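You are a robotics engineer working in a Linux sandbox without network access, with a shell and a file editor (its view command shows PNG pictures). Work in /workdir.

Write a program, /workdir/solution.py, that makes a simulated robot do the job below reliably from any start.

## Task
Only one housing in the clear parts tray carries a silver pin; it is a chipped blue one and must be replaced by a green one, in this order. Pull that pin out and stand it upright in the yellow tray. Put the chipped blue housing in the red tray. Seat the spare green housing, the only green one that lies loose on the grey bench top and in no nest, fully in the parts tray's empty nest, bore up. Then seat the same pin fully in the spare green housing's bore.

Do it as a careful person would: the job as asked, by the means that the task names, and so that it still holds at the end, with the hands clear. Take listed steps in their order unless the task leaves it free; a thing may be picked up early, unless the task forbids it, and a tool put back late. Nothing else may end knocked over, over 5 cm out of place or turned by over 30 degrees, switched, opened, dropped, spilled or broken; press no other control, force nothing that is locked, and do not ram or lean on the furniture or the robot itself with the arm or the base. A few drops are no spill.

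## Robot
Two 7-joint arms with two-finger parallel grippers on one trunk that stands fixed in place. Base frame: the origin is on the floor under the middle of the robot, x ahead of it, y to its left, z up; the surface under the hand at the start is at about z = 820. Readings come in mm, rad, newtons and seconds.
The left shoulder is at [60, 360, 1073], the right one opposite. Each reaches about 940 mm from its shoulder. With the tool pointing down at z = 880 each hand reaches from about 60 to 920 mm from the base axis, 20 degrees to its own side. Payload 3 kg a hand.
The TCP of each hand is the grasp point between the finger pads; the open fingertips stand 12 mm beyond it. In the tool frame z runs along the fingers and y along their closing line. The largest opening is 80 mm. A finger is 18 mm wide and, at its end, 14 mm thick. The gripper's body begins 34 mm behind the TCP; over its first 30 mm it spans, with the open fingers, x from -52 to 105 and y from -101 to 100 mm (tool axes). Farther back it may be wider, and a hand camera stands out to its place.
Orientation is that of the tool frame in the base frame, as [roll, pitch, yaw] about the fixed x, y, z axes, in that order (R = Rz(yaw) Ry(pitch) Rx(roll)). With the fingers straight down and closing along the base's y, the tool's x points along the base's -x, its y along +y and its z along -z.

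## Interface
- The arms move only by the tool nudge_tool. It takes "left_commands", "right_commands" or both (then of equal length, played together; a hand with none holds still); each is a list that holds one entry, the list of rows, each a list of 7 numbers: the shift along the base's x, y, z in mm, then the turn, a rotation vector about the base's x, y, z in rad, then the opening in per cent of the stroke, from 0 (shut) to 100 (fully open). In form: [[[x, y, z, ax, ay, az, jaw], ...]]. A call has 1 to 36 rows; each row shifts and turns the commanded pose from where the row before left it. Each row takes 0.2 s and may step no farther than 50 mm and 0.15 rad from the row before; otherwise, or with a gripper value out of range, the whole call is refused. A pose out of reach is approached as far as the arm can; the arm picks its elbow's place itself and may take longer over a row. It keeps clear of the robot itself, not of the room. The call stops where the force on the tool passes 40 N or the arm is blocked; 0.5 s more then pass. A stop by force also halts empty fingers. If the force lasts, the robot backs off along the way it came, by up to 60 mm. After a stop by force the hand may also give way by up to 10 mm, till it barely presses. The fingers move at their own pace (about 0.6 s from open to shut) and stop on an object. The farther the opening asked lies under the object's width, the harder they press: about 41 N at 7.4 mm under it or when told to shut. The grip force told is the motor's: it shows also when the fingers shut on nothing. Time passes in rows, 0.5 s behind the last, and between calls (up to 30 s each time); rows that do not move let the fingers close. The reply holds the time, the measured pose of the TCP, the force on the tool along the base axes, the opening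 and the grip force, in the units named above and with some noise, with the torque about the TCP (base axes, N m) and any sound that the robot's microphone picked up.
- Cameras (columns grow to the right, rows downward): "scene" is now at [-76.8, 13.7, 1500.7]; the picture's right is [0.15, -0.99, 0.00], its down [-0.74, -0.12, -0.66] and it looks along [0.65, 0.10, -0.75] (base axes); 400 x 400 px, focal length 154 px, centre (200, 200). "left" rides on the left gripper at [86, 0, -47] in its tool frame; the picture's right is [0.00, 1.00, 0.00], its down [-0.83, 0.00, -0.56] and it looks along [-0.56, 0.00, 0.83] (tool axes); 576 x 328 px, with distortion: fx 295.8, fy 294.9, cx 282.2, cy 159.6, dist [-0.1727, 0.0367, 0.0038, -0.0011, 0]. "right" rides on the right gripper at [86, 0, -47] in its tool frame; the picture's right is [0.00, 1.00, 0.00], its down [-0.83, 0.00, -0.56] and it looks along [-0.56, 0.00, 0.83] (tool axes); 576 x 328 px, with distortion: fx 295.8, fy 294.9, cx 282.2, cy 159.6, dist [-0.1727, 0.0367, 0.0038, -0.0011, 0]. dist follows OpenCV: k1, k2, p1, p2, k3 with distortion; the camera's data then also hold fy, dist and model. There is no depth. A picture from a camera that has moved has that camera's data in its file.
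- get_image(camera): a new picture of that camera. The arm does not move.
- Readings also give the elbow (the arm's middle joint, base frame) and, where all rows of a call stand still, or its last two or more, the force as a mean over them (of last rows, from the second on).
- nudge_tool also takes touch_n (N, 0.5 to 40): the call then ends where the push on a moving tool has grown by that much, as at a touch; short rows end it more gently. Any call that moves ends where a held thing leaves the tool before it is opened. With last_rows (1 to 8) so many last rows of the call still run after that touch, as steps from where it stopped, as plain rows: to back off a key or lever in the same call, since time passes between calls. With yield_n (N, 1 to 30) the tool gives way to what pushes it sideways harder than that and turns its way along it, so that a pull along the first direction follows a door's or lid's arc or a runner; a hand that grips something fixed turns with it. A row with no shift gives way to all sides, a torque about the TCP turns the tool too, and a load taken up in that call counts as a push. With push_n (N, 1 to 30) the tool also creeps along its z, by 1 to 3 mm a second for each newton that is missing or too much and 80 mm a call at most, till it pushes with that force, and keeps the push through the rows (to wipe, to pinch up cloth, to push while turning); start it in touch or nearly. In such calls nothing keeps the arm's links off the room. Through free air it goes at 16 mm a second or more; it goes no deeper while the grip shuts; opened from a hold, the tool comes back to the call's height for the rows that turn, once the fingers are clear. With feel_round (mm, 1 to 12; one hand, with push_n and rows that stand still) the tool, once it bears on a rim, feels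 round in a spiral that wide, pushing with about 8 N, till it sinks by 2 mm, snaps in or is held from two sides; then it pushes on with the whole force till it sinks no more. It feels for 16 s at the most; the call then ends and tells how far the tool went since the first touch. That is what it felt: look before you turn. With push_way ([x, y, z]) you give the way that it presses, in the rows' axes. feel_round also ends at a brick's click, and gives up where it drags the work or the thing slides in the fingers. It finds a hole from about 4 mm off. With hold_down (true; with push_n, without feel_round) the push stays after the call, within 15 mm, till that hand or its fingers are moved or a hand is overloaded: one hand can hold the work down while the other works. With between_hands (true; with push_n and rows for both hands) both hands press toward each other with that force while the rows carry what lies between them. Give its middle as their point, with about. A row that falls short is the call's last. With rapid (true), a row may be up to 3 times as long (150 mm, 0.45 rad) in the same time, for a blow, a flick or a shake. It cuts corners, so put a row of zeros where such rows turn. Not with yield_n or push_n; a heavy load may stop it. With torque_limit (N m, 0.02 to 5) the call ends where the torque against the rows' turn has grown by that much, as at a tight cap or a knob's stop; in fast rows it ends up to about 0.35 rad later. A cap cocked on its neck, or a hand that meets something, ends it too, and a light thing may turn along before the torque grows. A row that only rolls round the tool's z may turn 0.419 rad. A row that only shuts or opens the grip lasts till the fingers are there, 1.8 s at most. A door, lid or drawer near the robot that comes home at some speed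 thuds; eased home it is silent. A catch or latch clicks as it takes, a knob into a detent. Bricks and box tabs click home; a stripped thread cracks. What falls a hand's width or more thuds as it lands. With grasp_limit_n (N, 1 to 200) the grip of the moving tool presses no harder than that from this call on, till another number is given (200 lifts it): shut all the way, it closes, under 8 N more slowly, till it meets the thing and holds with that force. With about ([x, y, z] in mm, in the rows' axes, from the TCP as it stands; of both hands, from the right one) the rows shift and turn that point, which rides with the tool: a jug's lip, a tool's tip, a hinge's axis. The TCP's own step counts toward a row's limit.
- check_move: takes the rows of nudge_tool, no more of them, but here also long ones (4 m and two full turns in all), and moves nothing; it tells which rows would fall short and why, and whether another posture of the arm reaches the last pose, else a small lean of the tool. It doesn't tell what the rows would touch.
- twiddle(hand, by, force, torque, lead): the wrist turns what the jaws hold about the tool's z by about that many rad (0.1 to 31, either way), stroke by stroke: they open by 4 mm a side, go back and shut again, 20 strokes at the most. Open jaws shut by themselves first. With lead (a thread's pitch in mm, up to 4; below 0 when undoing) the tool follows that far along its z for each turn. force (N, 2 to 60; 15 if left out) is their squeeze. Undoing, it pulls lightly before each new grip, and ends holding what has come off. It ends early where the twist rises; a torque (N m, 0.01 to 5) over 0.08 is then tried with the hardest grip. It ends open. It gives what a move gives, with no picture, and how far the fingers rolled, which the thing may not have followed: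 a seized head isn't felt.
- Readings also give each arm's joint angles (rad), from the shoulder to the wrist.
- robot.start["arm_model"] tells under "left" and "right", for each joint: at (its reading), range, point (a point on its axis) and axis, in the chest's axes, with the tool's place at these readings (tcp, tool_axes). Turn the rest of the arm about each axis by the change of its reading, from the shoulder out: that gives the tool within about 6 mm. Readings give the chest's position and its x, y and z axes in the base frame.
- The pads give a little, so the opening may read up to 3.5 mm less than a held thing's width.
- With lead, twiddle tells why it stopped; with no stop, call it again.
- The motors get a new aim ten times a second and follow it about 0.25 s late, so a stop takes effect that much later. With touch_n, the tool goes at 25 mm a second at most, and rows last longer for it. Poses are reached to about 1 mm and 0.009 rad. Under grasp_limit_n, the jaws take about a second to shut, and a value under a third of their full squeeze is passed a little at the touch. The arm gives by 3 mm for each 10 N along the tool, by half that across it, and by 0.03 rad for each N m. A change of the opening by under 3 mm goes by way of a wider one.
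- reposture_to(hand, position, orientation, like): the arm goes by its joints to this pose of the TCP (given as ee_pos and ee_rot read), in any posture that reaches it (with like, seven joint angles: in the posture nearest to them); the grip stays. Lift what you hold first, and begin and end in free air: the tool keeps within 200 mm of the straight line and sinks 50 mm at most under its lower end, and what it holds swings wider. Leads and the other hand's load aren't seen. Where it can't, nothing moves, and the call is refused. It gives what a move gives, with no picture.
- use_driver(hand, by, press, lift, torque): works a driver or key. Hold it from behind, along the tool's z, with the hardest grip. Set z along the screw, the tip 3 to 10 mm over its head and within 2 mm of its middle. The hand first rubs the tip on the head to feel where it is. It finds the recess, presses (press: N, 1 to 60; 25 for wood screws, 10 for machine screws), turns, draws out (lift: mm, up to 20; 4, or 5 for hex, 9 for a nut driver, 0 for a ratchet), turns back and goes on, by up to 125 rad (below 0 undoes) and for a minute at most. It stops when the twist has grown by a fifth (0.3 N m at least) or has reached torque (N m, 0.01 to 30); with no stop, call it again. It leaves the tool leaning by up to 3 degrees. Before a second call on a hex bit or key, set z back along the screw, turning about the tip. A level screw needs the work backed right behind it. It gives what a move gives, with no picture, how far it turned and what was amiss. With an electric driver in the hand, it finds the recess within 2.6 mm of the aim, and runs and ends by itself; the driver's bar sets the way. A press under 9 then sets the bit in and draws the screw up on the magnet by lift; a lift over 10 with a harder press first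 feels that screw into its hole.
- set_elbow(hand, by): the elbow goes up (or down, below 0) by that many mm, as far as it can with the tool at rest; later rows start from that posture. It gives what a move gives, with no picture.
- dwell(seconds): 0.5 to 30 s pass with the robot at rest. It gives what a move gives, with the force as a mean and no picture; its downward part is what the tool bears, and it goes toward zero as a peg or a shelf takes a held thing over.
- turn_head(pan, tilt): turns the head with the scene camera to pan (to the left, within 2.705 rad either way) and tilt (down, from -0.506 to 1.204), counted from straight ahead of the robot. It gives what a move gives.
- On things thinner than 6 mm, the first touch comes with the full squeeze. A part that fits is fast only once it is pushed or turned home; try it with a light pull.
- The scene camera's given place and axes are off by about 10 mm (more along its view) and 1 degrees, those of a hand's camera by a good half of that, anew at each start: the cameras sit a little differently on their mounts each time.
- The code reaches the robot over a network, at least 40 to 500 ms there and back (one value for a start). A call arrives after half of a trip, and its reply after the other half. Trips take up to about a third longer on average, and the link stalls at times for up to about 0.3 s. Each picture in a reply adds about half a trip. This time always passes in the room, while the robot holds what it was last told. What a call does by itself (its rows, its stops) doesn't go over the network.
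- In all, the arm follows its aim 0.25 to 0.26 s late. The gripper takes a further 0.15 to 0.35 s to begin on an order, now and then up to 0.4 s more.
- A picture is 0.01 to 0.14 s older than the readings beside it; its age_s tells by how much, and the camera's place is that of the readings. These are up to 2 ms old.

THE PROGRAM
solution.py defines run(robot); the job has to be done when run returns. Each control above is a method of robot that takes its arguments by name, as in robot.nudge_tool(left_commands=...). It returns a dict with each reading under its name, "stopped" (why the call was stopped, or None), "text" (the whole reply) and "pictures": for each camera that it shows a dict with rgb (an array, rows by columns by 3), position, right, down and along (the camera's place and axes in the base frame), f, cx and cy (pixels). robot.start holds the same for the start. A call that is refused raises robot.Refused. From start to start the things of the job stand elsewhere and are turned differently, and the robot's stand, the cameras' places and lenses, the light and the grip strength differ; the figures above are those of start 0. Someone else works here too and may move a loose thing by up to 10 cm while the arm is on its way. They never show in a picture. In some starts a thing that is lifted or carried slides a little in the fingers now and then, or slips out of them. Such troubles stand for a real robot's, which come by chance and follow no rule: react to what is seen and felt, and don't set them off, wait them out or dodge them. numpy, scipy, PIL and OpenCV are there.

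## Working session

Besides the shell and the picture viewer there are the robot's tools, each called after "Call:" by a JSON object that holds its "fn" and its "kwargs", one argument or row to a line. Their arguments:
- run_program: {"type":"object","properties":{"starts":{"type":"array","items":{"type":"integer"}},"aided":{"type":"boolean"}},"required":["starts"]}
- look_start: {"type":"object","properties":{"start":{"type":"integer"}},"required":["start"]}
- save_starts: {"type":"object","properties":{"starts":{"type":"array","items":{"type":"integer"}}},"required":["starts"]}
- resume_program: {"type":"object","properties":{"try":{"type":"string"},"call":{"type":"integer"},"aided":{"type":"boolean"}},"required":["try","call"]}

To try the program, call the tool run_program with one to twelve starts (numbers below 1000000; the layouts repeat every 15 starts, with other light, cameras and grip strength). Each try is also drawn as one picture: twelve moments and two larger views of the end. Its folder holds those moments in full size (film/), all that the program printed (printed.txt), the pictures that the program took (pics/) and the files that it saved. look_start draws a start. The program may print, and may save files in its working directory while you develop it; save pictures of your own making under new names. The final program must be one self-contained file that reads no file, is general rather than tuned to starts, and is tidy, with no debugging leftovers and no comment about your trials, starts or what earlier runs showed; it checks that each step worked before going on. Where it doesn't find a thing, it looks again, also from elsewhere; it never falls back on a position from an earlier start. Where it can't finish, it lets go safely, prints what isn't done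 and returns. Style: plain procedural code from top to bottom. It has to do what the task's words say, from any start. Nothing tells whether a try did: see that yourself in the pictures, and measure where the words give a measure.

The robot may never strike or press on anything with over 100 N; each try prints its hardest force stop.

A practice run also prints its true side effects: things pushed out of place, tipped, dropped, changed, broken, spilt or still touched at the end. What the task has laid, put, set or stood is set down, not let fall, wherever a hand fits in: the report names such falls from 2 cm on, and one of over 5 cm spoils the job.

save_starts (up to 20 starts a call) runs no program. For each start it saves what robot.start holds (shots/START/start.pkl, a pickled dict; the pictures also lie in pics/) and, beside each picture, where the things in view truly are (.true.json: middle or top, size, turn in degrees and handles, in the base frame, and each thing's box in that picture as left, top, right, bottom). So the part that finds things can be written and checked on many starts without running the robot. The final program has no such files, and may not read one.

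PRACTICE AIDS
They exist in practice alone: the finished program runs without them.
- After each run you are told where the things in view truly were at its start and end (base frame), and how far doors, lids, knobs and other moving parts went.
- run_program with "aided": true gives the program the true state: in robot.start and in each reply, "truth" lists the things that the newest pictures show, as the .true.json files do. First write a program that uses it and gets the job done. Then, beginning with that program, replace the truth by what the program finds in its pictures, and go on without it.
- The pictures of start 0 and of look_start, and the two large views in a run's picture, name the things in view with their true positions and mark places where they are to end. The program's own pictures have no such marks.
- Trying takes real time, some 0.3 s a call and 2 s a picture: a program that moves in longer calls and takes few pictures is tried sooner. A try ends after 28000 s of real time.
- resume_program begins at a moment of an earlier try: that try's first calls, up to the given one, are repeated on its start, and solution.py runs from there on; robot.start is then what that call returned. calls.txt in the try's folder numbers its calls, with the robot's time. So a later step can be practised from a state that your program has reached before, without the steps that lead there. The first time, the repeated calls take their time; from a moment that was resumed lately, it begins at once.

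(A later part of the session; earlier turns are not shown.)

```bash
cd /workdir/dev; cat src/c1_fit.py src/c2_map.py
```

```text
# ---------------------------------------------------------------- fitting outlines

def housing_loops(kind):
    top = HEIGHT[kind]
    return [rounded_box(FLANGE_HALF, FLANGE_CORNER, 1.2), rounded_box(FLANGE_HALF, FLANGE_CORNER, FLANGE_TOP),
            circle(BOSS_RADIUS[kind], FLANGE_TOP), circle(BOSS_RADIUS[kind], top - 0.4),
            circle(BORE_RADIUS[0], top - 0.7), circle(BORE_RADIUS[1], 1.2)]


TRAY_LOOPS = [rounded_box(TRAY_HALF - 8, 10.0, 2.0), rounded_box(TRAY_HALF, 10.0, TRAY_HEIGHT)]
LOOPS = {"green": housing_loops("green"), "blue": housing_loops("blue"),
         "pin": [circle(PIN_RADIUS, 1.0), circle(PIN_RADIUS, PIN_LENGTH - 0.4)],
         "seated pin": [circle(PIN_RADIUS, HEIGHT["blue"] + 2.0), circle(PIN_RADIUS, PIN_LENGTH - 0.4)],
         "nest": [rounded_box(NEST_HALF, 2.0, NEST_RIM)],
         "yellow": TRAY_LOOPS, "red": TRAY_LOOPS}


def normals_of(curve, closed=True):
    along = np.roll(curve, -1, 0) - np.roll(curve, 1, 0) if closed else np.gradient(curve, axis=0)
    return unit(np.c_[along[:, 1], -along[:, 0]])


def covers(loops, spots):
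    """Which spots of a flat picture a part covers, given its loops in that picture."""
    covered = in_hull(np.vstack(loops[:2]), spots)
    if len(loops) > 2:
        covered |= in_hull(np.vstack(loops[2:4]), spots)
        covered &= ~(in_hull(loops[4], spots) & in_hull(loops[5], spots))
    return covered


def pad_outline(view, pose):
    """The borders between a black finger pad and the light finger or the background."""
    lines = [np.linspace(a, b, 10) for a, b in (((8.8, 9.3, -3.5), (8.8, 9.3, 7.0)),
                                                ((8.8, 2.5, 9.4), (8.8, 7.0, 9.4)),
                                                ((6.3, 8.1, -6.0), (1.8, 8.1, -6.0)))]
    points = np.vstack(lines)
    normals = np.vstack([normals_of(project(view, apply(pose, line)), False) for line in lines])
    away = project(view, apply(pose, points)) - project(view, apply(pose, np.array([8.8, 3.0, 0.0])))
    return points, normals * np.sign((normals * away).sum(1, keepdims=True))


def outline(view, kind, pose):
    """The points of a part, in its own frame, that should show as edges, and their outward normals."""
    if kind == "pad":
        return pad_outline(view, pose)
    loops = [flatten(view, apply(pose, loop)) for loop in LOOPS[kind]]
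    points, spots = np.vstack(LOOPS[kind]), np.vstack(loops)
    normals = np.vstack([normals_of(loop) for loop in loops])
    seen_from = apply(invert(pose), eye(view)[1])
    off_axis = np.hypot(*seen_from[:2])
    if kind == "nest":
        side = np.ones(len(points))
    else:
        close, wide = [covers(loops, spots - gap * normals) * 1.0 - covers(loops, spots + gap * normals)
                       for gap in (0.0006, 0.008)]
        side = close * (close == wide)
    if kind in BOSS_RADIUS and abs(seen_from[2]) > 3.3 * off_axis:
        # Looking into the bore, its wall is dark, and the rims of the near face show all the way round.
        loop = np.repeat(range(len(loops)), [len(each) for each in loops])
        for k, way in {3: -1, 4: 1, 5: 0}.items() if seen_from[2] > 0 else {4: 0, 5: -1}.items():
            side[loop == k] = way
    if kind.endswith("pin"):
        side[:len(side) // 2] *= kind == "pin"
        side[(points[:, 2] > PIN_LENGTH - 2) & (seen_from[2] > PIN_LENGTH)] = 1
        for way in (1, -1) if off_axis > 1.5 * PIN_RADIUS else ():
            flank = outward(np.arctan2(seen_from[1], seen_from[0]) + way * np.arccos(PIN_RADIUS / off_axis))
            line = PIN_RADIUS * flank + np.outer(np.linspace(points[0, 2] + 2, PIN_LENGTH - 4, 14), UP)
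            points, side = np.vstack([points, line]), np.r_[side, np.ones(len(line))]
            normals = np.vstack([normals, normals_of(flatten(view, apply(pose, line)), False)])
    keep = (side != 0) & in_sight(view, apply(pose, points))
    return points[keep], normals[keep] * side[keep, None]


def edge_strength(view, kind, pixels, normals, blur=0.75):
    """How strongly the kind's edge shows at the pixels: a colour step, any step, or a white line."""
    if kind == "nest":
        inner, middle, outer = [sample(view[kind], pixels + gap * normals) for gap in (-2, 0, 2)]
        return middle - (inner + outer) / 2
    image = view["rgb"] if kind.endswith("pin") else view[kind]
    step = sample(image, pixels - blur * normals) - sample(image, pixels + blur * normals)
    return np.linalg.norm(step, axis=-1) if kind.endswith("pin") else step


def find_edges(view, kind, pixels, normals, reach):
    """The best edge along each normal within reach (pixels), and a weight for it."""
    offsets = span(reach + 0.5, 0.5)
    strength = edge_strength(view, kind, pixels[:, None] + offsets[:, None] * normals[:, None], normals[:, None])
    inner = strength[:, 1:-1]
    score = inner * (inner >= strength[:, 2:]) * (inner > strength[:, :-2]) * np.exp(-(offsets[1:-1] / reach) ** 2)
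    best, each = score.argmax(1) + 1, np.arange(len(pixels))
    a, b, c = strength[each, best - 1], strength[each, best], strength[each, best + 1]
    shift = offsets[best] + 0.5 * np.clip(0.5 * (a - c) / np.minimum(a - 2 * b + c, -1e-6), -1, 1)
    inside = ((pixels > 3) & (pixels < np.array(view["rgb"].shape[1::-1]) - 4)).all(1)
    return pixels + shift[:, None] * normals, inside * (score.max(1) > 2.5) * np.sqrt(np.clip(b / 16, 0, 1))


def shift_scores(view, kind, pose, shifts, rough=False):
    """How well the part's outline meets edges after each of the shifts, from 0 to 1."""
    points, normals = [each[::3 if rough else 1] for each in outline(view, kind, pose)]
    if len(points) < 10:
        return np.zeros(len(shifts))
    pixels = project(view, apply(pose, points) + shifts[:, None])
    strength = edge_strength(view, kind, pixels, normals, 3.0 if rough else 0.75)
    return (np.maximum(strength, 0) / (np.abs(strength) + 12)).mean(1)


def fit(views, parts, guess, spread, reaches=(4.0, 2.5, 1.5)):
    """Adjust numbers till the outlines of parts(view, numbers), a list of (kind, pose), meet the edges.

    Returns the numbers and the share of the outlines that lies on an edge.
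    """
    numbers = guess = np.array(guess, float)

    def misses(trial):
        placed = [parts(view, trial) for view in views]
        return np.concatenate([((project(views[v], apply(placed[v][k][1], points)) - edges) * normals).sum(1)
                               for v, k, points, normals, edges, _ in marks])

    for reach in reaches:
        marks = []
        for v, view in enumerate(views):
            for k, (kind, pose) in enumerate(parts(view, numbers)):
                points, normals = outline(view, kind, pose)
                if len(points):
                    found = find_edges(view, kind, project(view, apply(pose, points)), normals, reach)
                    marks.append((v, k, points, normals, *found))
        if not marks:
            return numbers, 0.0
        weights = np.concatenate([mark[-1] for mark in marks])
        numbers = least_squares(lambda trial: np.r_[misses(trial) * weights, 0.3 * (trial - guess) / spread],
                                numbers, loss="cauchy", f_scale=reach / 4, x_scale=spread, max_nfev=12).x
    return numbers, float(np.sum(weights * (np.abs(misses(numbers)) < 0.9)) / max(len(weights), 30))


def fit_pose(views, kind, pose, spread, held=False, **options):
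    """Refine a pose, given in the tool's frame if held; spread is how far it may shift and turn."""
    pivot = UP * HEIGHT.get(kind, 0.0) / 2

    def moved(numbers):
        rot = turn(numbers[3:]) @ pose[0]
        return rot, apply(pose, pivot) + numbers[:3] - rot @ pivot

    def parts(view, numbers):
        return [(kind, compose(view["tool"], moved(numbers)) if held else moved(numbers))]

    numbers, quality = fit(views, parts, np.zeros(6), np.array(spread, float), **options)
    return moved(numbers), quality


def fit_standing(views, kind, place, reach, yaws=(0.0,), rise=0.01, tilt=1e-4):
    """The pose and quality of an upright part within reach of the place, starting from the best of the yaws."""
    shifts = grid(span(reach, 1.0), span(reach, 1.0), [0.0])
    scores = np.array([sum(shift_scores(view, kind, (turn(UP * yaw), place), shifts) for view in views)
                       for yaw in yaws])
    y, s = np.unravel_index(scores.argmax(), scores.shape)
    return fit_pose(views, kind, (turn(UP * yaws[y]), place + shifts[s]), [5, 5, rise, tilt, tilt, 0.2])


HOUSING_ATTITUDES = attitudes(np.vstack([grid([0], [0, 180], np.arange(0, 180, 15)),
                                         grid(np.arange(0, 360, 60), [25, 155], np.arange(0, 180, 23)),
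                                         grid(np.arange(0, 360, 20), [60, 103], [0, 90])]))


def fit_any_way_up(views, kind, place, rots, height):
    """Poses, with their quality, for a part whose middle is at most a height above the place."""
    rough = kind != "pin"
    steps = span(12.0, 3.0) if rough else span(4.5, 1.5)
    shifts = grid(steps, steps, np.arange(7.0, height, 5.0 if rough else 3.0))
    guesses = [(rot, place - rot @ UP * HEIGHT[kind] / 2) for rot in rots]
    scores = np.array([sum(shift_scores(view, kind, guess, shifts, rough) for view in views) for guess in guesses])
    starts = [(guesses[g][0], guesses[g][1] + shifts[scores[g].argmax()])
              for g in np.argsort(-scores.max(1))[:6 if rough else 2]]
    reaches = (6.0, 4.0, 2.5, 1.5) if rough else (3.0, 2.0, 1.5)
    return [fit_pose(views, kind, pose, [5, 5, 5, 0.2, 0.2, 0.2], reaches=reaches) for pose in starts]


def pads(view):
    half = view["opening"] / 2
    return [("pad", compose(view["tool"], (np.diag([1.0, side, 1.0]), np.array([0.0, side * half, 0.0]))))
            for side in (1, -1)]


def calibrate(views, housings=()):
    """Fit the mount that the views share to the fingers and to green housings that stand on one level.

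    Returns that level and the quality of the fit.
    """
    mount = views[0]["mount"]
    if not housings:
        mount[:] = 0
        shifts = grid(span(15.0, 1.0), span(15.0, 1.0), span(26.0, 2.0))
        scores = sum(shift_scores(view, *pad, -shifts @ view["axes"].T) for view in views for pad in pads(view))
        mount[:3] = shifts[scores.argmax()]

    def parts(view, numbers):
        mount[:] = numbers[:6]
        standing = [("green", (turn(UP * yaw), np.array([x, y, numbers[6]])))
                    for x, y, yaw in numbers[7:].reshape(-1, 3)]
        return pads(view) + standing

    guess = np.r_[mount, BENCH_Z + NEST_ABOVE_BENCH, [n for rot, pos in housings for n in (*pos[:2], yaw_of(rot))]]
    numbers, quality = fit(views, parts, guess, np.r_[MOUNT_SPREAD, 5.0, [5.0, 5.0, 0.2] * len(housings)])
    mount[:] = numbers[:6]
    return numbers[6], quality


# ---------------------------------------------------------------- a height map of the bench

def skin(kind):
    """Points all over a part, in its own frame."""
    if kind == "pin":
        return np.vstack([circle(PIN_RADIUS, z, 16) for z in np.linspace(0, PIN_LENGTH, 9)])
    return np.vstack([rounded_box(FLANGE_HALF, FLANGE_CORNER, z) for z in (0, FLANGE_TOP)]
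                     + [circle(BOSS_RADIUS[kind], z, 24) for z in np.linspace(FLANGE_TOP + 3, HEIGHT[kind], 3)])


def middle_of(kind, pose):
    return apply(pose, UP * HEIGHT[kind] / 2)


def furniture(job, boxes):
    below_nest = at_height(job["nest"][1], BENCH_Z)
    return [below_nest + grid(box[:2], box[2:4], box[4:]) for box in boxes]


def height_map(shapes):
    """Heights by x and y. Each shape, a set of points, fills its outline with its top, over the earlier ones."""
    heights = np.full(MAP_SHAPE, BENCH_Z, np.float32)
    for shape in shapes:
        cells = np.round((shape[:, :2] - MAP_ORIGIN) / MAP_CELL).astype(np.int32)
        cv2.fillConvexPoly(heights, cv2.convexHull(cells[:, ::-1].copy()), float(shape[:, 2].max()))
    return heights


def height_at(heights, points):
    cells = np.round((points[..., :2] - MAP_ORIGIN) / MAP_CELL).astype(int)
    return heights[np.clip(cells[..., 0], 0, MAP_SHAPE[0] - 1), np.clip(cells[..., 1], 0, MAP_SHAPE[1] - 1)]


def widened(heights, margin):
    size = 2 * round(margin / MAP_CELL) + 1
    return cv2.dilate(heights, cv2.getStructuringElement(cv2.MORPH_ELLIPSE, (size, size)))


def obstacles(job, part):
    """The height map of all that is known to be on the bench, but for the part."""
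    nest = job["nest"][1]
    shapes = furniture(job, PLATFORMS + KEEP_OFF)
    for middle, yaw in [(nest + WHITE_TRAY, 0.0)] + [tray for tray in job["trays"].values() if tray]:
        pose = turn(UP * yaw), at_height(middle, BENCH_Z)
        shapes += [apply(pose, rounded_box(TRAY_HALF - inward, 10.0, z)) for inward, z in TRAY_WALL]
    shapes.append(apply(job["nest"], rounded_box(NEST_HALF, 2.0, 0.0)))
    shapes += [nest + offset + circle(BOSS_RADIUS["green"], HEIGHT["green"]) for offset in OTHER_NESTS]
    for other in (job[kind] for kind in HEIGHT if job[kind] is not part):
        if other["pose"] is not None:
            shapes.append(apply(other["pose"], skin(other["kind"])))
        elif other["last_seen"] is not None:
            shapes.append(at_height(other["last_seen"], BENCH_Z) + circle(50.0, HEIGHT[other["kind"]]))
    return height_map(shapes)


def floor_at(job, points):
    """The points, moved onto the bench or the station's platforms."""
    heights = height_at(height_map(furniture(job, PLATFORMS)), points)
    return np.concatenate([points[..., :2], np.maximum(heights, BENCH_Z + TRAY_FLOOR / 2)[..., None]], -1)


BODY = np.vstack([grid(span(31, 8), span(101, 8), [-34]), grid(np.arange(41, 106, 8), span(32, 8), [-34]),
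                  grid([-52], span(32, 8), [-46]), circle(55, -110), circle(60, -170), circle(60, -230)])
FINGER = np.vstack([grid(span(9, 4.5), np.linspace(0, thickness, 5), [z])
                    for thickness, z in ((14, 12), (17, 0), (21, -17))])


def gripper(opening):
    """Points on the underside of the hand, in the tool's frame."""
    finger = FINGER + (0, opening / 2, 0)
    return np.vstack([BODY, finger, finger * (1, -1, 1)])


def clearance(heights, points):
    return (points[..., 2] - height_at(heights, points)).min(-1)
```

```bash
cd /workdir/dev; cat src/d_move.py src/e1_find.py
```

```text
# ---------------------------------------------------------------- moving a hand

def hand_rot(heading, lean):
    """The tool's orientation with the fingers leaning toward the heading, and the camera on that side."""
    return turn(UP * heading) @ turn([0.0, -lean, 0.0]) @ np.diag([1.0, -1.0, -1.0])


def reading(job, name):
    return job["reply"][job["hand"] + "_" + name]


def arm(job):
    return job["arms"][job["hand"]]


def hand_pose(job):
    """The tool's orientation, place, heading and lean as measured."""
    rot = Rotation.from_euler("xyz", reading(job, "ee_rot")).as_matrix()
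    heading = nearest_angle(np.arctan2(rot[0, 1], -rot[1, 1]), arm(job)["heading"])
    return rot, reading(job, "ee_pos") + arm(job)["offset"], heading, np.arctan2(rot[2, 0], -rot[2, 2])


def shoulder(job):
    return SHOULDER * (1, SIDE[job["hand"]], 1)


def radial(job, place):
    """The heading from the shoulder to the place."""
    return float(np.arctan2(*(place - shoulder(job))[1::-1]))


def rows_to(job, waypoints, step, angle=0.125):
    """Rows that take the tool straight through waypoints given as (place, heading, lean)."""
    rot, *last = hand_pose(job)
    rows = []
    for point in waypoints:
        shift, swing, nod = [new - old for new, old in zip(point, last)]
        count = int(max(np.linalg.norm(shift) / step, np.hypot(swing, nod) / angle)) + 1
        for k in range(1, count + 1):
            new = hand_rot(last[1] + swing * k / count, last[2] + nod * k / count)
            rows.append([*shift / count, *Rotation.from_matrix(new @ rot.T).as_rotvec(), arm(job)["jaw"]])
            rot = new
        last = point
    return np.array(rows).tolist()


def still(job, count):
    return [[0.0] * 6 + [arm(job)["jaw"]]] * count


def check_hold(job):
    """Raise an error if the held part has left the fingers."""
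    part = job["held"]
    if part and reading(job, "gripper_width") < part["width"] - 2:
        job["reply"] = job["robot"].dwell(seconds=0.6)
        part["width"] = reading(job, "gripper_width")
        if part["width"] < 10:
            job["held"], part["last_seen"] = None, hand_pose(job)[1]
            arm(job)["jaw"] = 100.0
            play(job, [[0.0, 0.0, 3.0, 0.0, 0.0, 0.0, 100.0]] * 2)
            raise RuntimeError(f"the {part['name']} slipped out of the fingers")


def play(job, rows, **options):
    """Play rows on the working hand. Returns whether they ended at a touch; any other stop is an error."""
    for first in range(0, len(rows), 36):
        commands = {job["hand"] + "_commands": [rows[first:first + 36]]}
        job["reply"] = job["robot"].nudge_tool(**commands, **options)
        arm(job)["heading"] += sum(row[5] for row in rows[first:first + 36]) / 2
        arm(job)["heading"] = hand_pose(job)[2]
        stopped = job["reply"]["stopped"]
        check_hold(job)
        if stopped and ("as much as was asked" in stopped or "feel_round" in options):
            return True
        if stopped:
            raise RuntimeError(stopped)
    return False


def move(job, place, heading=None, lean=None, step=30.0, **options):
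    _, _, old_heading, old_lean = hand_pose(job)
    point = (place, old_heading if heading is None else heading, old_lean if lean is None else lean)
    return play(job, rows_to(job, [point], step), **options)


def settle(job, place, heading, lean, within=0.5):
    """Go to a pose close by, and make up for what the arm misses it by."""
    for _ in range(4):
        move(job, place, heading, lean, step=15.0)
        if apart(hand_pose(job)[1], place) < within:
            break
    if np.linalg.norm(hand_pose(job)[1] - place) > 4:
        raise RuntimeError("the hand does not reach its place")


def set_jaw(job, opening):
    """Open the fingers to so many mm, or shut them."""
    arm(job)["jaw"] = float(np.clip(opening / 0.8, 0, 100))
    play(job, still(job, 2))


def hub(job, z):
    """The free place in front of the nest, where the hand can turn all the way round."""
    return at_height(job["station"] + (-360, -60, 0), z)


def route(job, place, heading, lean):
    """Waypoints over everything on the bench. Wide turns, and ways into or out of the station, go by the hub."""
    _, start, old_heading, old_lean = hand_pose(job)
    z = CARRY_Z + GRIP_HEIGHT[job["held"]["kind"]] if job["held"] else TRAVEL_Z
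    points = [(at_height(start, z), old_heading, old_lean)] if start[2] < z - 3 else []
    if job["station"] is not None:
        via = hub(job, max(z, (start[2] + place[2]) / 2))
        if abs(heading - old_heading) > 2.0:
            points += [(via, old_heading, old_lean), (via, heading, lean)]
        elif (start[0] > via[0] + 15) != (place[0] > via[0] + 15):
            points.append((via, heading, lean) if place[0] > start[0] else (via, old_heading, old_lean))
    if place[2] < z - 3:
        points.append((at_height(place, z), heading, lean))
    return points + [(place, heading, lean)]


def raise_elbow(job, heading, lean):
    """At the hub, unwind the arm into the posture that reaches farthest."""
    for z in TRAVEL_Z + np.arange(0, 160, 20):
        play(job, rows_to(job, route(job, hub(job, z), heading, lean), 30.0))
        job["reply"] = job["robot"].set_elbow(hand=job["hand"], by=300)
        try:
            job["reply"] = job["robot"].reposture_to(hand=job["hand"], position=reading(job, "ee_pos"),
                                                     orientation=reading(job, "ee_rot"), like=ELBOW_UP)
        except job["robot"].Refused:
            continue
        return check_hold(job)
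    raise RuntimeError("the arm finds no way to raise its elbow")


def travel(job, place, heading, lean=LEAN):
    if apart(place, shoulder(job)) > 700 and np.abs(reading(job, "joint angles")[:5:2]).max() > 1.8:
        raise_elbow(job, heading, lean)
    play(job, rows_to(job, route(job, place, heading, lean), 30.0 if job["held"] else 45.0) + still(job, 4))


def in_reach(job, waypoints):
    rows = rows_to(job, waypoints, 150.0, 0.4)
    return "every row is in reach" in job["robot"].check_move(**{job["hand"] + "_commands": [rows]})["text"]


def park(job):
    """Take the working hand to its side, out of the head camera's sight of the bench."""
    side = SIDE[job["hand"]]
    if apart(hand_pose(job)[1], PARK * (1, side, 1)) > 20:
        travel(job, PARK * (1, side, 1), side * np.pi / 3, 0.0)


def use_hand(job, hand):
    if hand != job["hand"]:
        park(job)
        job["hand"] = hand


def look(job):
    """A view from the working hand's camera. It also ties the tool's readings to that camera."""
    picture = job["robot"].get_image(camera=job["hand"])["pictures"][job["hand"]]
    view = make_view(picture, arm(job)["mount"], reading(job, "gripper_width"), arm(job)["camera_at"])
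    arm(job)["offset"] = view["tool"][1] - reading(job, "ee_pos")
    return view


def look_down_on(job, place, heading, height=110.0):
    travel(job, place + UP * height - 45 * outward(heading), heading)
    return look(job)


def look_from_two_sides(job, place, height, turned=0.0):
    """Two views of a place, taken side by side from within reach and well away from the post."""
    nest, aside = job["nest"][1], 25 + 0.17 * height
    if place[0] > nest[0] - 420:
        place = np.array([place[0], min(place[1], nest[1] + 50 - aside), place[2]])
    distance, heading = apart(place, shoulder(job)), radial(job, place)
    place = place - max(distance - 870 + 60 * turned, 0) * outward(heading)
    # Near the shoulder the hand comes from the side, so that the wrist has room.
    heading += SIDE[job["hand"]] * (turned + 1.4 * np.clip((560 - distance) / 150, 0, 1))
    arm(job)["jaw"] = 100.0
    return [look_down_on(job, place + way * aside * outward(heading + np.pi / 2), heading, height) for way in (1, -1)]


def look_over_bench(job):
    """A view from the head camera."""
    park(job)
    return make_view(job["robot"].get_image(camera="scene")["pictures"]["scene"], np.zeros(6))


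# ---------------------------------------------------------------- finding things

ALL_YAWS = np.radians(np.arange(0, 180, 15))


def neighbours(spot, spots):
    return sum(20 < apart(spot, other) < 135 for other in spots)


def blue_candidates(scene):
    """Blue housings in the parts tray, those among green ones first."""
    middle = np.array([800.0, 0.0, BENCH_Z + NEST_ABOVE_BENCH + 10])
    greens, blues = colour_spots(scene, "green", middle, 540.0, 0.12), colour_spots(scene, "blue", middle, 540.0, 0.04)
    nested = [spot for spot in blues if neighbours(spot, greens + blues) > 1]
    return sorted(nested, key=lambda spot: neighbours(spot, blues) - neighbours(spot, greens))


def inspect(job, spot):
    """Look at a blue housing from close by. If it carries a pin, measure it, the pin and their nest."""
    use_hand(job, "left" if spot[1] > -20 else "right")
    job["station"], level = spot, BENCH_Z + NEST_ABOVE_BENCH
    heading = radial(job, spot)
    views = [look_down_on(job, at_height(spot, level) - 20 * outward(heading), heading, 180.0)]
    calibrate(views)
    spots = colour_spots(views[0], "blue", spot, 110.0, 0.2)
    if not spots:
        return False
    place = at_height(min(spots, key=lambda other: apart(other, spot)), level)
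    place = fit_standing(views, "seated pin", place, 16.0)[0][1]
    heading = radial(job, place)
    views.append(look_down_on(job, place, heading))
    travel(job, place + UP * 78, heading)
    views.append(look(job))
    greens = [fit_standing(views[:1], "green", at_height(other, level), 10.0, ALL_YAWS)
              for other in colour_spots(views[0], "green", place + UP * 10, 120.0)]
    level, _ = calibrate(views, [pose for pose, quality in greens if quality > 0.4])
    pin, pin_quality = fit_standing(views, "seated pin", at_height(place, level), 6.0)
    nest, nest_quality = fit_standing(views[1:], "nest", pin[1], 4.0, ALL_YAWS)
    if pin_quality < 0.65 or nest_quality < 0.45:
        return False
    job["nest"], job["station"] = nest, nest[1]
    job["pin"]["pose"], job["blue"]["pose"] = pin, nest
    return True


def find_pinned_housing(job):
    for hand in ("right", "left"):
        use_hand(job, hand)
    job["robot"].turn_head(pan=job["pan"], tilt=0.8)
    job["pan"] = 0.2 - job["pan"]
    job["scene"] = look_over_bench(job)
    if not any(inspect(job, spot) for spot in blue_candidates(job["scene"])[:3]):
        raise RuntimeError("no blue housing with a pin in it was found")
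    job["trays"] = {colour: tray_in_scene(job, colour) for colour in ("yellow", "red")}
    job["green"]["last_seen"] = next(iter(loose_in_scene(job, "green")), None)


def tray_in_scene(job, colour):
    return tray_in_view(job["scene"], colour, np.array([480.0, 0.0, BENCH_Z]), 561.0)


def loose_in_scene(job, kind):
    """Where the head camera shows a housing's colour on the open bench."""
    nest = job["nest"][1]
    spots = colour_spots(job["scene"], kind, np.array([nest[0] - 500, 0.0, BENCH_Z + 10]), 420.0, 0.06)
    return [spot for spot in spots if OPEN_BENCH_X[0] < spot[0] < nest[0] - 170 and spot[1] < nest[1] + 380]


def measure_tray(job, colour, views):
    """Refine the tray's place by its rim, if that shows well enough."""
    middle, yaw = job["trays"][colour]
    (rot, place), quality = fit_standing(views, colour, at_height(middle, BENCH_Z), 18.0, yaw + span(0.09, 0.03))
    if quality > 0.5:
        job["trays"][colour] = place + UP * TRAY_FLOOR, yaw_of(rot)


def find_tray(job, colour):
    """Bring the hand over the tray and return the middle of its floor."""
    tray = job["trays"][colour]
    for _ in range(5):
        if tray is None:
            job["scene"] = look_over_bench(job)
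            tray = tray_in_scene(job, colour)
            continue
        aimed, heading = tray[0], tray_heading(job, tray)
        view = look_down_on(job, aimed, heading, 150.0)
        tray = job["trays"][colour] = tray_in_view(view, colour, aimed, 240.0)
        if tray and apart(tray[0], aimed) < 45 and abs(tray_heading(job, tray) - heading) < 0.2:
            measure_tray(job, colour, [view])
            return job["trays"][colour][0]
    raise RuntimeError(f"the {colour} tray was not found")


def tray_heading(job, tray):
    """A heading at which the ends of the gripper's body stay over the tray, not over what stands beside it."""
    across = nearest_angle(tray[1] + np.pi / 2, radial(job, tray[0]) - 0.2, np.pi)
    return across + np.clip(radial(job, tray[0]) - across, -0.7, 0.7)


def in_nest(job, place):
    return apart(place, job["nest"][1]) < 8


def looks_like(job, part, place):
    in_bore = in_nest(job, place) and place[2] < job["nest"][1][2] + HEIGHT["green"] - 3
    return "seated pin" if part["kind"] == "pin" and in_bore else part["kind"]


def guesses_for(job, kind, views, middle, half):
    """Where on the bench or the station the views show something of the kind that is not a fixed thing."""
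    fixed = furniture(job, KEEP_OFF)
    radius = {"green": NEST_HALF, "blue": None, "pin": (12.0, 12.0)}[kind]
    fixed += [job["nest"][1] + offset + rounded_box(radius, 2.0, 0.0) for offset in OTHER_NESTS if radius]
    floor = floor_at(job, plane(middle, half, 1.5 if kind == "pin" else 3.0))
    free = (height_at(widened(height_map(fixed), 6.0), floor) == BENCH_Z) & (floor[..., 0] > OPEN_BENCH_X[0])
    if kind == "pin":
        return pin_guesses(views, floor, free)
    shown = np.mean([colour_at(view, kind, floor + UP * 12) > 0 for view in views], 0)
    return [(spot, HOUSING_ATTITUDES, 1.0) for spot in patches(shown * free, floor, 0.12)[:2]]


def matches(job, part, views, middle, half):
    """Poses in which the part fits the views while it rests on something, with their scores, best first."""
    kind, found = part["kind"], []
    near, around = [widened(obstacles(job, part), margin) for margin in (6.0, 30.0)]
    for spot, rots, likeness in guesses_for(job, kind, views, middle, half):
        doubt = 0.9 ** sum(apart(spot, place) < 30 for place, _ in part["tried"])
        fits = fit_any_way_up(views, kind, spot, rots, min(height_at(around, spot) - spot[2], 35) + 30)
        for pose, quality in sorted(fits, key=lambda each: -each[1]):
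            points = apply(pose, skin(kind))
            if points[:, 2].min() > spot[2] - 7 and clearance(near, points) < 6:
                found.append((quality * likeness * doubt, pose))
                break
    return sorted(found, key=lambda each: -each[0])


def look_closely(job, part, place):
    """The score and pose of the part if it lies at about this place, else a score of 0.

    A doubtful match gets a second pair of views, from another side.
    """
    views = []
    for turned in (0.0, 0.8):
        views += look_from_two_sides(job, floor_at(job, place), 125.0, turned)
        for colour, tray in job["trays"].items():
            if tray and apart(place, tray[0]) < 150:
                measure_tray(job, colour, views)
        found = next(iter(matches(job, part, views, place, 60.0)), (0.0, None))
        if not DOUBTFUL < found[0] < SURE:
            break
    return found


def places_to_search(job, part):
    """First where the part was last, then where the head camera shows its colour, then all over the bench."""
    last = job["nest"][1] if part["last_seen"] is None else part["last_seen"]
    yield last
    if part["kind"] != "pin":
        job["scene"] = look_over_bench(job)
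        yield from loose_in_scene(job, part["kind"])[:2]
    sweep = [(-70, -60), (-280, -20), (-280, -240), (-500, -20), (-500, 220), (-500, -260)]
    yield from sorted((job["nest"][1] + (x, y, 0) for x, y in sweep), key=lambda place: apart(place, last))


def locate(job, part):
    """Search for a part that may lie any way up. A doubtful match counts only if no better one turns up."""
    best, checked = (DOUBTFUL, None), []
    for place in places_to_search(job, part):
        views = look_from_two_sides(job, floor_at(job, place), 200.0)
        for score, pose in matches(job, part, views, place, 240.0)[:3]:
            spot = middle_of(part["kind"], pose)
            if score > DOUBTFUL and best[0] < SURE and all(apart(spot, other) > 25 for other in checked):
                checked.append(spot)
                best = max(best, look_closely(job, part, spot), key=lambda each: each[0])
        if best[0] >= SURE:
            break
    if best[1] is None:
        raise RuntimeError(f"the {part['name']} was not found")
    note_pose(job, part, best[1])


def note_pose(job, part, pose):
    """Keep the pose of a part that was found lying about. One that is all but upright is taken to stand."""
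    if pose is not None:
        part["last_seen"] = middle_of(part["kind"], pose)
        if part["kind"] == "pin" and pose[0][2, 2] < 0:
            pose = compose(pose, PIN_REVERSED)
        if tilt_of(pose[0]) < 0.09:
            foot, floor = pose[1], height_at(obstacles(job, part), pose[1])
            pose = turn(UP * yaw_of(pose[0])), at_height(foot, floor if abs(foot[2] - floor) < 3 else foot[2])
    part.update(pose=pose, astray=True)


def look_in_hand(job):
    """Measure how the held part sits in the fingers now, and return its pose in the base frame."""
    part, view = job["held"], look(job)
    kind, spread = looks_like(job, part, apply(view["tool"], part["grasp"][1])), [3, 1, 3, 0.015, 0.05, 0.05]
    grasp, quality = fit_pose([view], kind, part["grasp"], spread, held=True)
    if quality < 0.75 and kind != "seated pin":
        rot, foot = part["grasp"]
        shifts = grid(span(15.0, 1.5), [0.0], span(15.0, 1.5))
        nods = [turn([0.0, angle, 0.0]) for angle in span(0.21, 0.07)]
        guesses = [(nod @ rot @ turn(UP * yaw), nod @ foot)
                   for nod in nods for yaw in ([0.0] if kind == "pin" else span(0.6, 0.1))]
        scores = np.array([shift_scores(view, kind, compose(view["tool"], guess), shifts @ view["tool"][0].T)
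                           for guess in guesses])
        for g in np.argsort(-scores.max(1))[:3]:
            other = fit_pose([view], kind, (guesses[g][0], guesses[g][1] + shifts[scores[g].argmax()]), spread, True)
            if other[1] > quality + 0.03:
                grasp, quality = other
    if quality > 0.4:
        part["grasp"] = grasp
    return compose(view["tool"], part["grasp"])
```

```bash
cd /workdir/dev; cat src/e2_stray.py src/f_job.py
```

```text
# ---------------------------------------------------------------- parts that lie any way up

def holds(kind):
    """Where a part can be gripped: height on its axis, offset from it, width, and the axis across its flats, if any."""
    if kind == "pin":
        return ([(z, 0, 2 * PIN_RADIUS, None) for z in (5, 14, 24, 34, 43)]
                + [(PIN_LENGTH / 2, offset, PIN_LENGTH, 2) for offset in (-3.5, 0, 3.5)])
    return ([(HEIGHT[kind] - down, 0, 2 * BOSS_RADIUS[kind], None) for down in (0, 4)]
            + [(FLANGE_TOP / 2, 0, 2 * FLANGE_HALF[axis], axis) for axis in (0, 1)])


def headings_at(job, place, step):
    """Headings all the way round, within the range of the wrist."""
    return radial(job, place) + SIDE[job["hand"]] * np.radians(np.arange(-50, 300, step))


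def within_arms_length(job, place, rot):
    return np.linalg.norm(place - 190 * rot[:, 2] - shoulder(job)) < 803


def short_of_upright(lean, height):
    """How far a lean lies beyond those at which the hand clears the bench, with the TCP at that height."""
    lean = nearest_angle(lean, 0.0)
    return abs(lean - np.clip(lean, -0.3, 0.65 + height / 70))


def opening_for(points, width, skew):
    """How far the fingers must open round a part's points in the tool's frame; None if more is in their way."""
    spread = 2 * np.abs(points[(np.abs(points[:, 0]) < 10.5) & (points[:, 2] < 13), 1]).max(initial=0)
    fair = width - 3 < spread < (width + 22 * np.sin(skew)) / np.cos(skew) + 1.5 and points[:, 2].min() > -32
    return spread + 8 if fair else None


def possible_grasps(job, part):
    """Ways to take the part as it lies, whatever stands round it. The cost favours those that can stand it up."""
    kind, pose, found = part["kind"], part["pose"], []
    points, axis = apply(pose, skin(kind)), pose[0][:, 2]
    for heading, (z, offset, width, flats) in product(headings_at(job, pose[1], 5), holds(kind)):
        across = np.abs(outward(heading + np.pi / 2) @ pose[0]).clip(0, 1)
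        skew = np.arcsin(across[2]) if flats is None else np.arccos(across[flats])
        tipped = np.arctan2(axis @ outward(heading), axis[2])
        for lean, lift in product((-0.45, -0.35, -0.17, 0, 0.17, 0.35, LEAN, 0.7), (2, 5, 8)) if skew < 0.45 else ():
            rot, place = hand_rot(heading, lean), apply(pose, UP * z) + UP * lift + offset * outward(heading)
            opening = opening_for((points - place) @ rot, width, skew)
            if opening is None:
                continue
            short = [short_of_upright(lean + tipped, z)]
            short += [short_of_upright(lean + tipped + np.pi, PIN_LENGTH - z)] if kind == "pin" else []
            cost = 4 * skew + lift / 12 + abs(offset) / 20 + 0.1 * abs(lean - 0.2) + abs(z - HEIGHT[kind] / 2) / 200
            cost += 1.2 if flats == 2 else 3 * min(*short, 0.3) + 0.2 * min(short)
            cost += 0.05 * abs(heading - radial(job, place))
            cost += sum(apart(place, old) < 12 and abs(heading - turned) < 0.3 for old, turned in part["tried"])
            found.append({"cost": cost, "at": (place, heading, lean), "rot": rot, "width": width, "opening": opening,
                          "reverse": np.argmin(short) == 1, "points": apply((rot, place), gripper(opening))})
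    return found


def shut_on(job, part, pose, least, most):
    """Shut the fingers on the part, check the width between them, and lift it."""
    opening = arm(job)["jaw"] * 0.8
    set_jaw(job, 0)
    rot, place, heading, lean = hand_pose(job)
    part.update(pose=None, last_seen=middle_of(part["kind"], pose))
    if not least < reading(job, "gripper_width") < most:
        set_jaw(job, opening)
        raise RuntimeError(f"the fingers did not shut on the {part['name']}")
    rot, foot = compose(invert((rot, place)), pose)
    centred = foot - (0, middle_of(part["kind"], (rot, foot))[1], 0)
    part.update(grasp=(rot, centred), width=reading(job, "gripper_width"), tried=[])
    job["held"] = part
    move(job, place + UP * 30, heading, lean, step=8.0)


def take_as_it_lies(job, part):
    """Take the part with the best grasp that there is room for. If there is none, draw it into the open."""
    heights, grasps = obstacles(job, part), possible_grasps(job, part)
    points = np.array([grasp["points"] for grasp in grasps]).reshape(len(grasps), len(gripper(0.0)), 3)
    fits, roomy = [clearance(widened(heights, margin), points) > 1.5 for margin in (2.0, 6.0)]
    costs = np.array([grasp["cost"] for grasp in grasps]) + 0.7 * ~roomy
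    usable = [grasps[g] for g in np.argsort(costs)
              if fits[g] and costs[g] < 4.2 and within_arms_length(job, grasps[g]["at"][0], grasps[g]["rot"])]
    for grasp in usable[:60:2]:
        place, heading, lean = grasp["at"]
        above = place - 55 * grasp["rot"][:, 2]
        if in_reach(job, route(job, above, heading, lean) + [grasp["at"]]):
            break
    else:
        return draw_into_the_open(job, part, heights, points)
    pose = compose(part["pose"], PIN_REVERSED) if grasp["reverse"] else part["pose"]
    part["tried"].append((place, heading))
    part["astray"] = True
    arm(job)["jaw"] = grasp["opening"] / 0.8
    travel(job, above, heading, lean)
    settle(job, place - 40 * grasp["rot"][:, 2], heading, lean, 1.0)
    part["pose"] = None
    if move(job, place, heading, lean, step=4.0, touch_n=4) and hand_pose(job)[1][2] > place[2] + 3:
        move(job, above, heading, lean)
        raise RuntimeError(f"the hand met something on its way down to the {part['name']}")
    shut_on(job, part, pose, grasp["width"] - 5, grasp["opening"])


def way_into_the_open(part, heights, grasp_points):
    """The easiest shift after which one of the grasps has room. A pin slides far along its axis but rolls little."""
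    points, wide = apply(part["pose"], skin(part["kind"])), widened(heights, 2.0)
    axis = unit(part["pose"][0][:, 2] * (1, 1, 0))

    def rolling(shift):
        return (shift - axis * (shift @ axis)) * (part["kind"] == "pin")

    def buried(shift):
        return np.mean(points[:, 2] < height_at(heights, points + shift) - 3)

    shifts = [length * outward(way + np.arctan2(axis[1], axis[0]))
              for length in (12, 24, 36, 55, 90, 130) for way in np.radians(np.arange(0, 360, 22.5))]
    for shift in sorted(shifts, key=lambda each: np.linalg.norm(each) + 2 * np.linalg.norm(rolling(each))):
        if max(buried(shift * share) for share in (0.25, 0.5, 0.75, 1)) < buried(0 * shift) + 0.02:
            if (clearance(wide, grasp_points + shift) > 1.5).any():
                roll = rolling(shift)
                return shift - roll + 5 * unit(shift - roll) + unit(roll) * min(2 * np.linalg.norm(roll), 18)
    raise RuntimeError(f"there is no room to take the {part['name']}")


def draw_into_the_open(job, part, heights, grasp_points):
    """Press lightly on the part with the shut fingers, and draw it away from what is in the way."""
    stroke, points = way_into_the_open(part, heights, grasp_points), apply(part["pose"], skin(part["kind"]))
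    middle = middle_of(part["kind"], part["pose"])
    top = at_height(middle, points[np.linalg.norm((points - middle)[:, :2], axis=1) < 21, 2].max())
    wide, options = widened(heights, 2.0), []
    for heading, lean, ahead in grid(headings_at(job, top, 15), [0.0, 0.25, LEAN], [0, 3, 6, 9]):
        rot = hand_rot(heading, lean)
        place = top + ahead * unit(stroke) - rot @ (-9 * (lean > 0), 0, 12)
        path = np.vstack([apply((rot, place + share * stroke), gripper(0.0)) for share in (0, 0.5, 1)])
        if clearance(wide, path) > 1.5 and within_arms_length(job, place, rot):
            options.append((ahead / 10 + lean + 0.1 * abs(heading - radial(job, top)), (place, heading, lean)))
    for _, (place, heading, lean) in sorted(options, key=lambda option: option[0])[:30]:
        if in_reach(job, route(job, place, heading, lean)):
            break
    else:
        raise RuntimeError(f"the {part['name']} is out of reach")
    arm(job)["jaw"] = 0.0
    travel(job, place + UP * 20, heading, lean)
    part["pose"] = None
    if move(job, place - UP * 8, heading, lean, step=3.0, touch_n=3):
        rows = rows_to(job, [(hand_pose(job)[1] + stroke, heading, lean)], 3.0)
        play(job, rows, push_n=4, push_way=[0, 0, -1])
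    move(job, hand_pose(job)[1] + UP * 30, heading, lean, step=10.0)
    note_pose(job, part, look_closely(job, part, middle + stroke / 2)[1])


def free_spot(job, part):
    """A place near by on the front of the bench, with room for the part and for the hand beside it."""
    room = MAP_CELL * cv2.distanceTransform(np.uint8(obstacles(job, part) == BENCH_Z), cv2.DIST_L2, 5)
    nest, side, here = job["nest"][1], SIDE[job["hand"]], hand_pose(job)[1]
    spots = grid(nest[0] + np.arange(-545, -440, 15), side * np.arange(-260, 161, 15), [BENCH_Z])

    def worth(spot):
        behind = spot - np.outer([90, 180], outward(radial(job, spot) + side * 1.4))
        space = min(1.3 * height_at(room, spot), *height_at(room, behind), 115)
        space -= 100 * any(apart(spot, place) < 120 for place, _ in part["tried"])
        return space - 0.2 * max(abs(apart(spot, shoulder(job)) - 540) - 60, 0) - 0.1 * apart(spot, here)

    return max(spots[spots[:, 1] < nest[1] + 200], key=worth)


def resting_pose(job, spot):
    """The hand's place, heading and lean that stand the held part on the spot, or else lay it on its side."""
    kind, grasp = job["held"]["kind"], job["held"]["grasp"]
    points, hand, options = apply(grasp, skin(kind)), gripper(reading(job, "gripper_width")), []
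    for lean in np.arange(-0.45, 1.33, 0.02):
        rot = hand_rot(0.0, lean)
        tilt, lowest = tilt_of(rot @ grasp[0]), (points @ rot[2]).min()
        cost = tilt - 1 if tilt < TOPPLES_AT[kind] else abs(tilt - ON_ITS_SIDE[kind])
        cost += 0.05 * abs(lean) + max(0.0, lowest + 3 - (hand @ rot[2]).min()) / 4
        options.append((cost, lean, tilt, lowest))
    _, lean, tilt, lowest = min(options)
    side, axis = SIDE[job["hand"]], hand_rot(0.0, lean) @ grasp[0][:, 2]
    heading = radial(job, spot) + side * 1.4 - (np.arctan2(axis[1], axis[0]) if tilt > TOPPLES_AT[kind] else 0.0)
    return spot - UP * lowest, nearest_angle(heading, radial(job, spot) + side * 2.35), lean


def set_on_bench(job):
    """Set the held part down on a free spot, upright if the grasp allows, else so that the next grasp does."""
    part = job["held"]
    spot, (_, place, heading, lean) = free_spot(job, part), hand_pose(job)
    over = spot + UP * 85
    if apart(place, spot) > 45 or place[2] > over[2]:
        travel(job, at_height(spot, CARRY_Z + GRIP_HEIGHT[part["kind"]]), heading, 0.0)
    play(job, rows_to(job, [(over, heading, 0.0), (over, resting_pose(job, spot)[1], 0.0)], 20.0))
    look_in_hand(job)
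    place, heading, lean = resting_pose(job, spot)
    move(job, place + UP * 50, heading, lean, step=20.0)
    look_in_hand(job)
    place, heading, lean = resting_pose(job, spot)
    move(job, place + UP * 42, heading, lean)
    if not move(job, place - UP * 15, heading, lean, step=3.0, touch_n=3):
        raise RuntimeError(f"the {part['name']} did not touch the bench")
    if hand_pose(job)[1][2] > place[2] + 6 and not part["tried"]:
        part["tried"].append((spot, heading))
        move(job, place + UP * 70, heading, lean, step=12.0)
        raise RuntimeError(f"something is in the way where the {part['name']} was to be set down")
    job["held"], part["last_seen"] = None, spot
    set_jaw(job, reading(job, "gripper_width") + 22)
    move(job, hand_pose(job)[1] + UP * 70, heading, lean, step=12.0)
    note_pose(job, part, look_closely(job, part, spot)[1])


# ---------------------------------------------------------------- handling parts

def grasp_heading(job, part):
    """A heading to take a standing part with, or None. The spare must then fit the nest with the hand reaching out."""
    (rot, place), kind, side = part["pose"], part["kind"], SIDE[job["hand"]]
    straight, tray = radial(job, place), job["trays"]["yellow"]
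    if kind == "green":
        fitting = radial(job, job["nest"][1]) + yaw_of(rot) - yaw_of(job["nest"][0])
        best = nearest_angle(fitting, straight + side * 1.1 * (place[0] < OPEN_BENCH_X[1]), np.pi)
        options = [best + side * turned + slack for slack in (0.0, 0.2, -0.2) for turned in (0.0, np.pi)]
    else:
        best = tray_heading(job, tray) if tray and apart(tray[0], place) < 100 else straight
        if not part["astray"]:
            return best
        options = [best] + list(headings_at(job, place, 25)[1:])
    heights, grip = widened(obstacles(job, part), 3.0), place + UP * GRIP_HEIGHT[kind]
    for heading in sorted(options, key=lambda option: apart(place - 100 * outward(option), shoulder(job)) < 330):
        hand = apply((hand_rot(heading, LEAN), grip), gripper(GRIP_WIDTH[kind] + 13))
        if clearance(heights, hand) > 1 and in_reach(job, route(job, grip, heading, LEAN)):
            return heading
    return None


def look_again(job, part, reach):
    """Refine a standing part's pose in a new view; the pose is forgotten if the part is no longer there."""
    rot, place = part["pose"]
    pose, quality = fit_standing([look(job)], looks_like(job, part, place), place, reach, [yaw_of(rot)])
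    part.update(pose=pose if quality > 0.35 else None, last_seen=place)
    if part["pose"] is None:
        raise RuntimeError(f"the {part['name']} is no longer where it was")
    return pose[1] + UP * GRIP_HEIGHT[part["kind"]]


def take_standing(job, part, heading):
    """Take a standing part by its top, with the lean that the nest calls for."""
    kind = part["kind"]
    arm(job)["jaw"] = (GRIP_WIDTH[kind] + 13) / 0.8
    travel(job, part["pose"][1] + UP * (GRIP_HEIGHT[kind] + 40), heading)
    grip = look_again(job, part, 10.0)
    settle(job, grip + UP * 26, heading, LEAN, 1.5)
    if move(job, grip + UP * 7, heading, LEAN, step=5.0, touch_n=6):
        part["pose"] = None
        part["tried"].append((grip, heading))
        raise RuntimeError(f"the hand met something on its way down to the {part['name']}")
    grip = look_again(job, part, 4.0)
    settle(job, grip + UP * 6, heading, LEAN, 0.8)
    move(job, grip, heading, LEAN, step=2.0, touch_n=3)
    shut_on(job, part, part["pose"], GRIP_WIDTH[kind] - 2.5, GRIP_WIDTH[kind] + 2.5)
    part["astray"] = False


def upright_lean(part):
    """The lean at which the held part is upright."""
    return np.arctan2(part["grasp"][0][0, 2], -part["grasp"][0][2, 2])


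def pick(job, part):
    """Get the part into the hand by its top, whatever it takes: a search, or a change of grasp on the bench."""
    for _ in range(12):
        if job["held"] is part and not part["astray"] and abs(upright_lean(part) - LEAN) < 0.17:
            return
        if job["held"]:
            set_on_bench(job)
        elif part["pose"] is None:
            locate(job, part)
        else:
            standing = tilt_of(part["pose"][0]) < 0.09 and len(part["tried"]) % 3 < 2
            heading = grasp_heading(job, part) if standing else None
            if heading is None:
                take_as_it_lies(job, part)
            else:
                take_standing(job, part, heading)
    raise RuntimeError(f"the {part['name']} could not be taken by its top")


def hand_for(job, place, yaw=None):
    """The hand's place, heading and lean that hold the part upright with its foot at the place."""
    rot, foot = job["held"]["grasp"]
    heading, lean = hand_pose(job)[2], upright_lean(job["held"])
    if yaw is not None:
        heading = nearest_angle(yaw - yaw_of(hand_rot(0.0, lean) @ rot), heading, np.pi)
    return place - hand_rot(heading, lean) @ foot, heading, lean


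def lower(job, place, rim=0.0, yaw=None):
    """Lower the held part till it stands at the place, passing a rim of that height. Returns its pose."""
    for _ in range(3):
        move(job, *hand_for(job, place + UP * (rim + 16), yaw), step=20.0)
        look_in_hand(job)
        if rim:
            settle(job, *hand_for(job, place + UP * (rim + 6), yaw), within=0.8)
            look_in_hand(job)
            settle(job, *hand_for(job, place + UP * (rim + 2.5), yaw), within=0.4)
        touched = press_down(job, place)
        pose = look_in_hand(job)
        if rim and pose[1][2] > place[2] + 2.2:
            play(job, still(job, 2), push_n=10, push_way=[0, 0, -1], feel_round=4)
            touched = press_down(job, place)
            pose = look_in_hand(job)
        if touched and pose[1][2] < place[2] + (2.2 if rim else 4.0) and tilt_of(pose[0]) < 0.1:
            return pose
        move(job, hand_pose(job)[1] + UP * (rim + 10), step=8.0)
    raise RuntimeError(f"the {job['held']['name']} does not go all the way down")


def press_down(job, place):
    """Go straight down till the held part touches, at most a little below the place."""
    drop = compose(hand_pose(job)[:2], job["held"]["grasp"])[1][2] - place[2] + 7
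    return play(job, [[0.0, 0.0, -2.5, 0.0, 0.0, 0.0, 0.0]] * max(int(drop / 2.5), 2), touch_n=4)


def let_go(job, pose):
    """Open the fingers, rise, and measure from two views how the part stands."""
    part, job["held"] = job["held"], None
    part["last_seen"] = pose[1]
    set_jaw(job, GRIP_WIDTH[part["kind"]] + 22)
    _, place, heading, lean = hand_pose(job)
    move(job, place + UP * 40, heading, lean, step=12.0)
    views = [look(job), look_down_on(job, pose[1], heading)]
    kind = looks_like(job, part, pose[1])
    found, quality = fit_standing(views, kind, pose[1], 4.0, [yaw_of(pose[0])], 3.0, 1e-4 if "pin" in kind else 0.05)
    if quality < 0.35:
        raise RuntimeError(f"the {part['name']} does not stand where it was set down")
    part["pose"] = found
    return found


# ---------------------------------------------------------------- the job

def put_in_tray(job, part, colour):
    pick(job, part)
    floor = find_tray(job, colour)
    travel(job, *hand_for(job, floor + UP * 60))
    _, place = let_go(job, lower(job, floor))
    tray = job["trays"][colour]
    if apart(place, tray[0]) > 30 or abs(place[2] - floor[2]) > 5:
        raise RuntimeError(f"the {part['name']} does not stand on the floor of the {colour} tray")
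    part["pose"] = (part["pose"][0], at_height(place, floor[2]))


def stand_pin_in_yellow_tray(job):
    put_in_tray(job, job["pin"], "yellow")


def put_blue_in_red_tray(job):
    put_in_tray(job, job["blue"], "red")


def look_at_nest(job, kind, pose):
    """Measure the nest, or the housing in it, past the part in the hand. None if it does not show."""
    view = look_down_on(job, pose[1], radial(job, pose[1]), 100.0)
    found, quality = fit_standing([view], kind, pose[1], 5.0, [yaw_of(pose[0])])
    return found if quality > 0.3 else None


def seat_green_in_nest(job):
    pick(job, job["green"])
    nest = look_at_nest(job, "nest", job["nest"])
    if nest is None:
        raise RuntimeError("the nest does not show empty")
    job["nest"] = nest
    look_in_hand(job)
    rot, place = let_go(job, lower(job, nest[1], NEST_RIM, yaw_of(nest[0])))
    if apart(place, nest[1]) > NEST_PLAY or place[2] > nest[1][2] + 2.2 or tilt_of(rot) > 0.055:
        raise RuntimeError("the spare does not lie flat in the nest")
    job["green"]["pose"] = (turn(UP * yaw_of(rot)), at_height(place, nest[1][2]))


def seat_pin_in_green(job):
    pick(job, job["pin"])
    green = job["green"]["pose"] = look_at_nest(job, "green", job["green"]["pose"])
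    if green is None or apart(green[1], job["nest"][1]) > NEST_PLAY:
        job["todo"].insert(0, STEPS[-2])
        raise RuntimeError("the spare is no longer seated in the nest")
    look_in_hand(job)
    _, place = let_go(job, lower(job, green[1], HEIGHT["green"]))
    if apart(place, job["nest"][1]) > NEST_PLAY + 1 or place[2] > green[1][2] + 3:
        raise RuntimeError("the pin is not all the way in the bore")


STEPS = [("finding the housing with the pin", find_pinned_housing),
         ("standing the pin in the yellow tray", stand_pin_in_yellow_tray),
         ("putting the chipped housing in the red tray", put_blue_in_red_tray),
         ("seating the spare housing in the nest", seat_green_in_nest),
         ("seating the pin in the spare housing", seat_pin_in_green)]


def clear_hands(job):
    if job["held"]:
        set_on_bench(job)
    park(job)


def attempt(job, words, step):
    try:
        step(job)
        return True
    except (RuntimeError, job["robot"].Refused) as trouble:
        print(f"{words}: {trouble}")
        return False


def new_arm(start, hand):
    rot = Rotation.from_euler("xyz", start[hand + "_ee_rot"]).as_matrix()
    camera_at = (np.array(start["pictures"][hand]["position"]) - start[hand + "_ee_pos"]) @ rot
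    return {"camera_at": camera_at, "mount": np.zeros(6), "offset": np.zeros(3),
            "heading": SIDE[hand] * np.pi, "jaw": 100.0}


def run(robot):
    job = {"robot": robot, "reply": robot.start, "arms": {hand: new_arm(robot.start, hand) for hand in SIDE},
           "hand": "right", "held": None, "nest": None, "station": None, "pan": 0.0, "todo": list(STEPS)}
    for kind, name in (("pin", "pin"), ("blue", "chipped housing"), ("green", "spare housing")):
        job[kind] = {"kind": kind, "name": name, "pose": None, "last_seen": None, "astray": False, "tried": []}
    todo, troubles = job["todo"], 0
    while todo and troubles < MOST_TROUBLES:
        if attempt(job, *todo[0]):
            todo.pop(0)
        else:
            troubles += 1
    for _ in range(3):
        if attempt(job, "clearing the hands", clear_hands):
            break
    print("Not done: " + "; ".join(words for words, _ in todo) if todo else "The job is done.")
```

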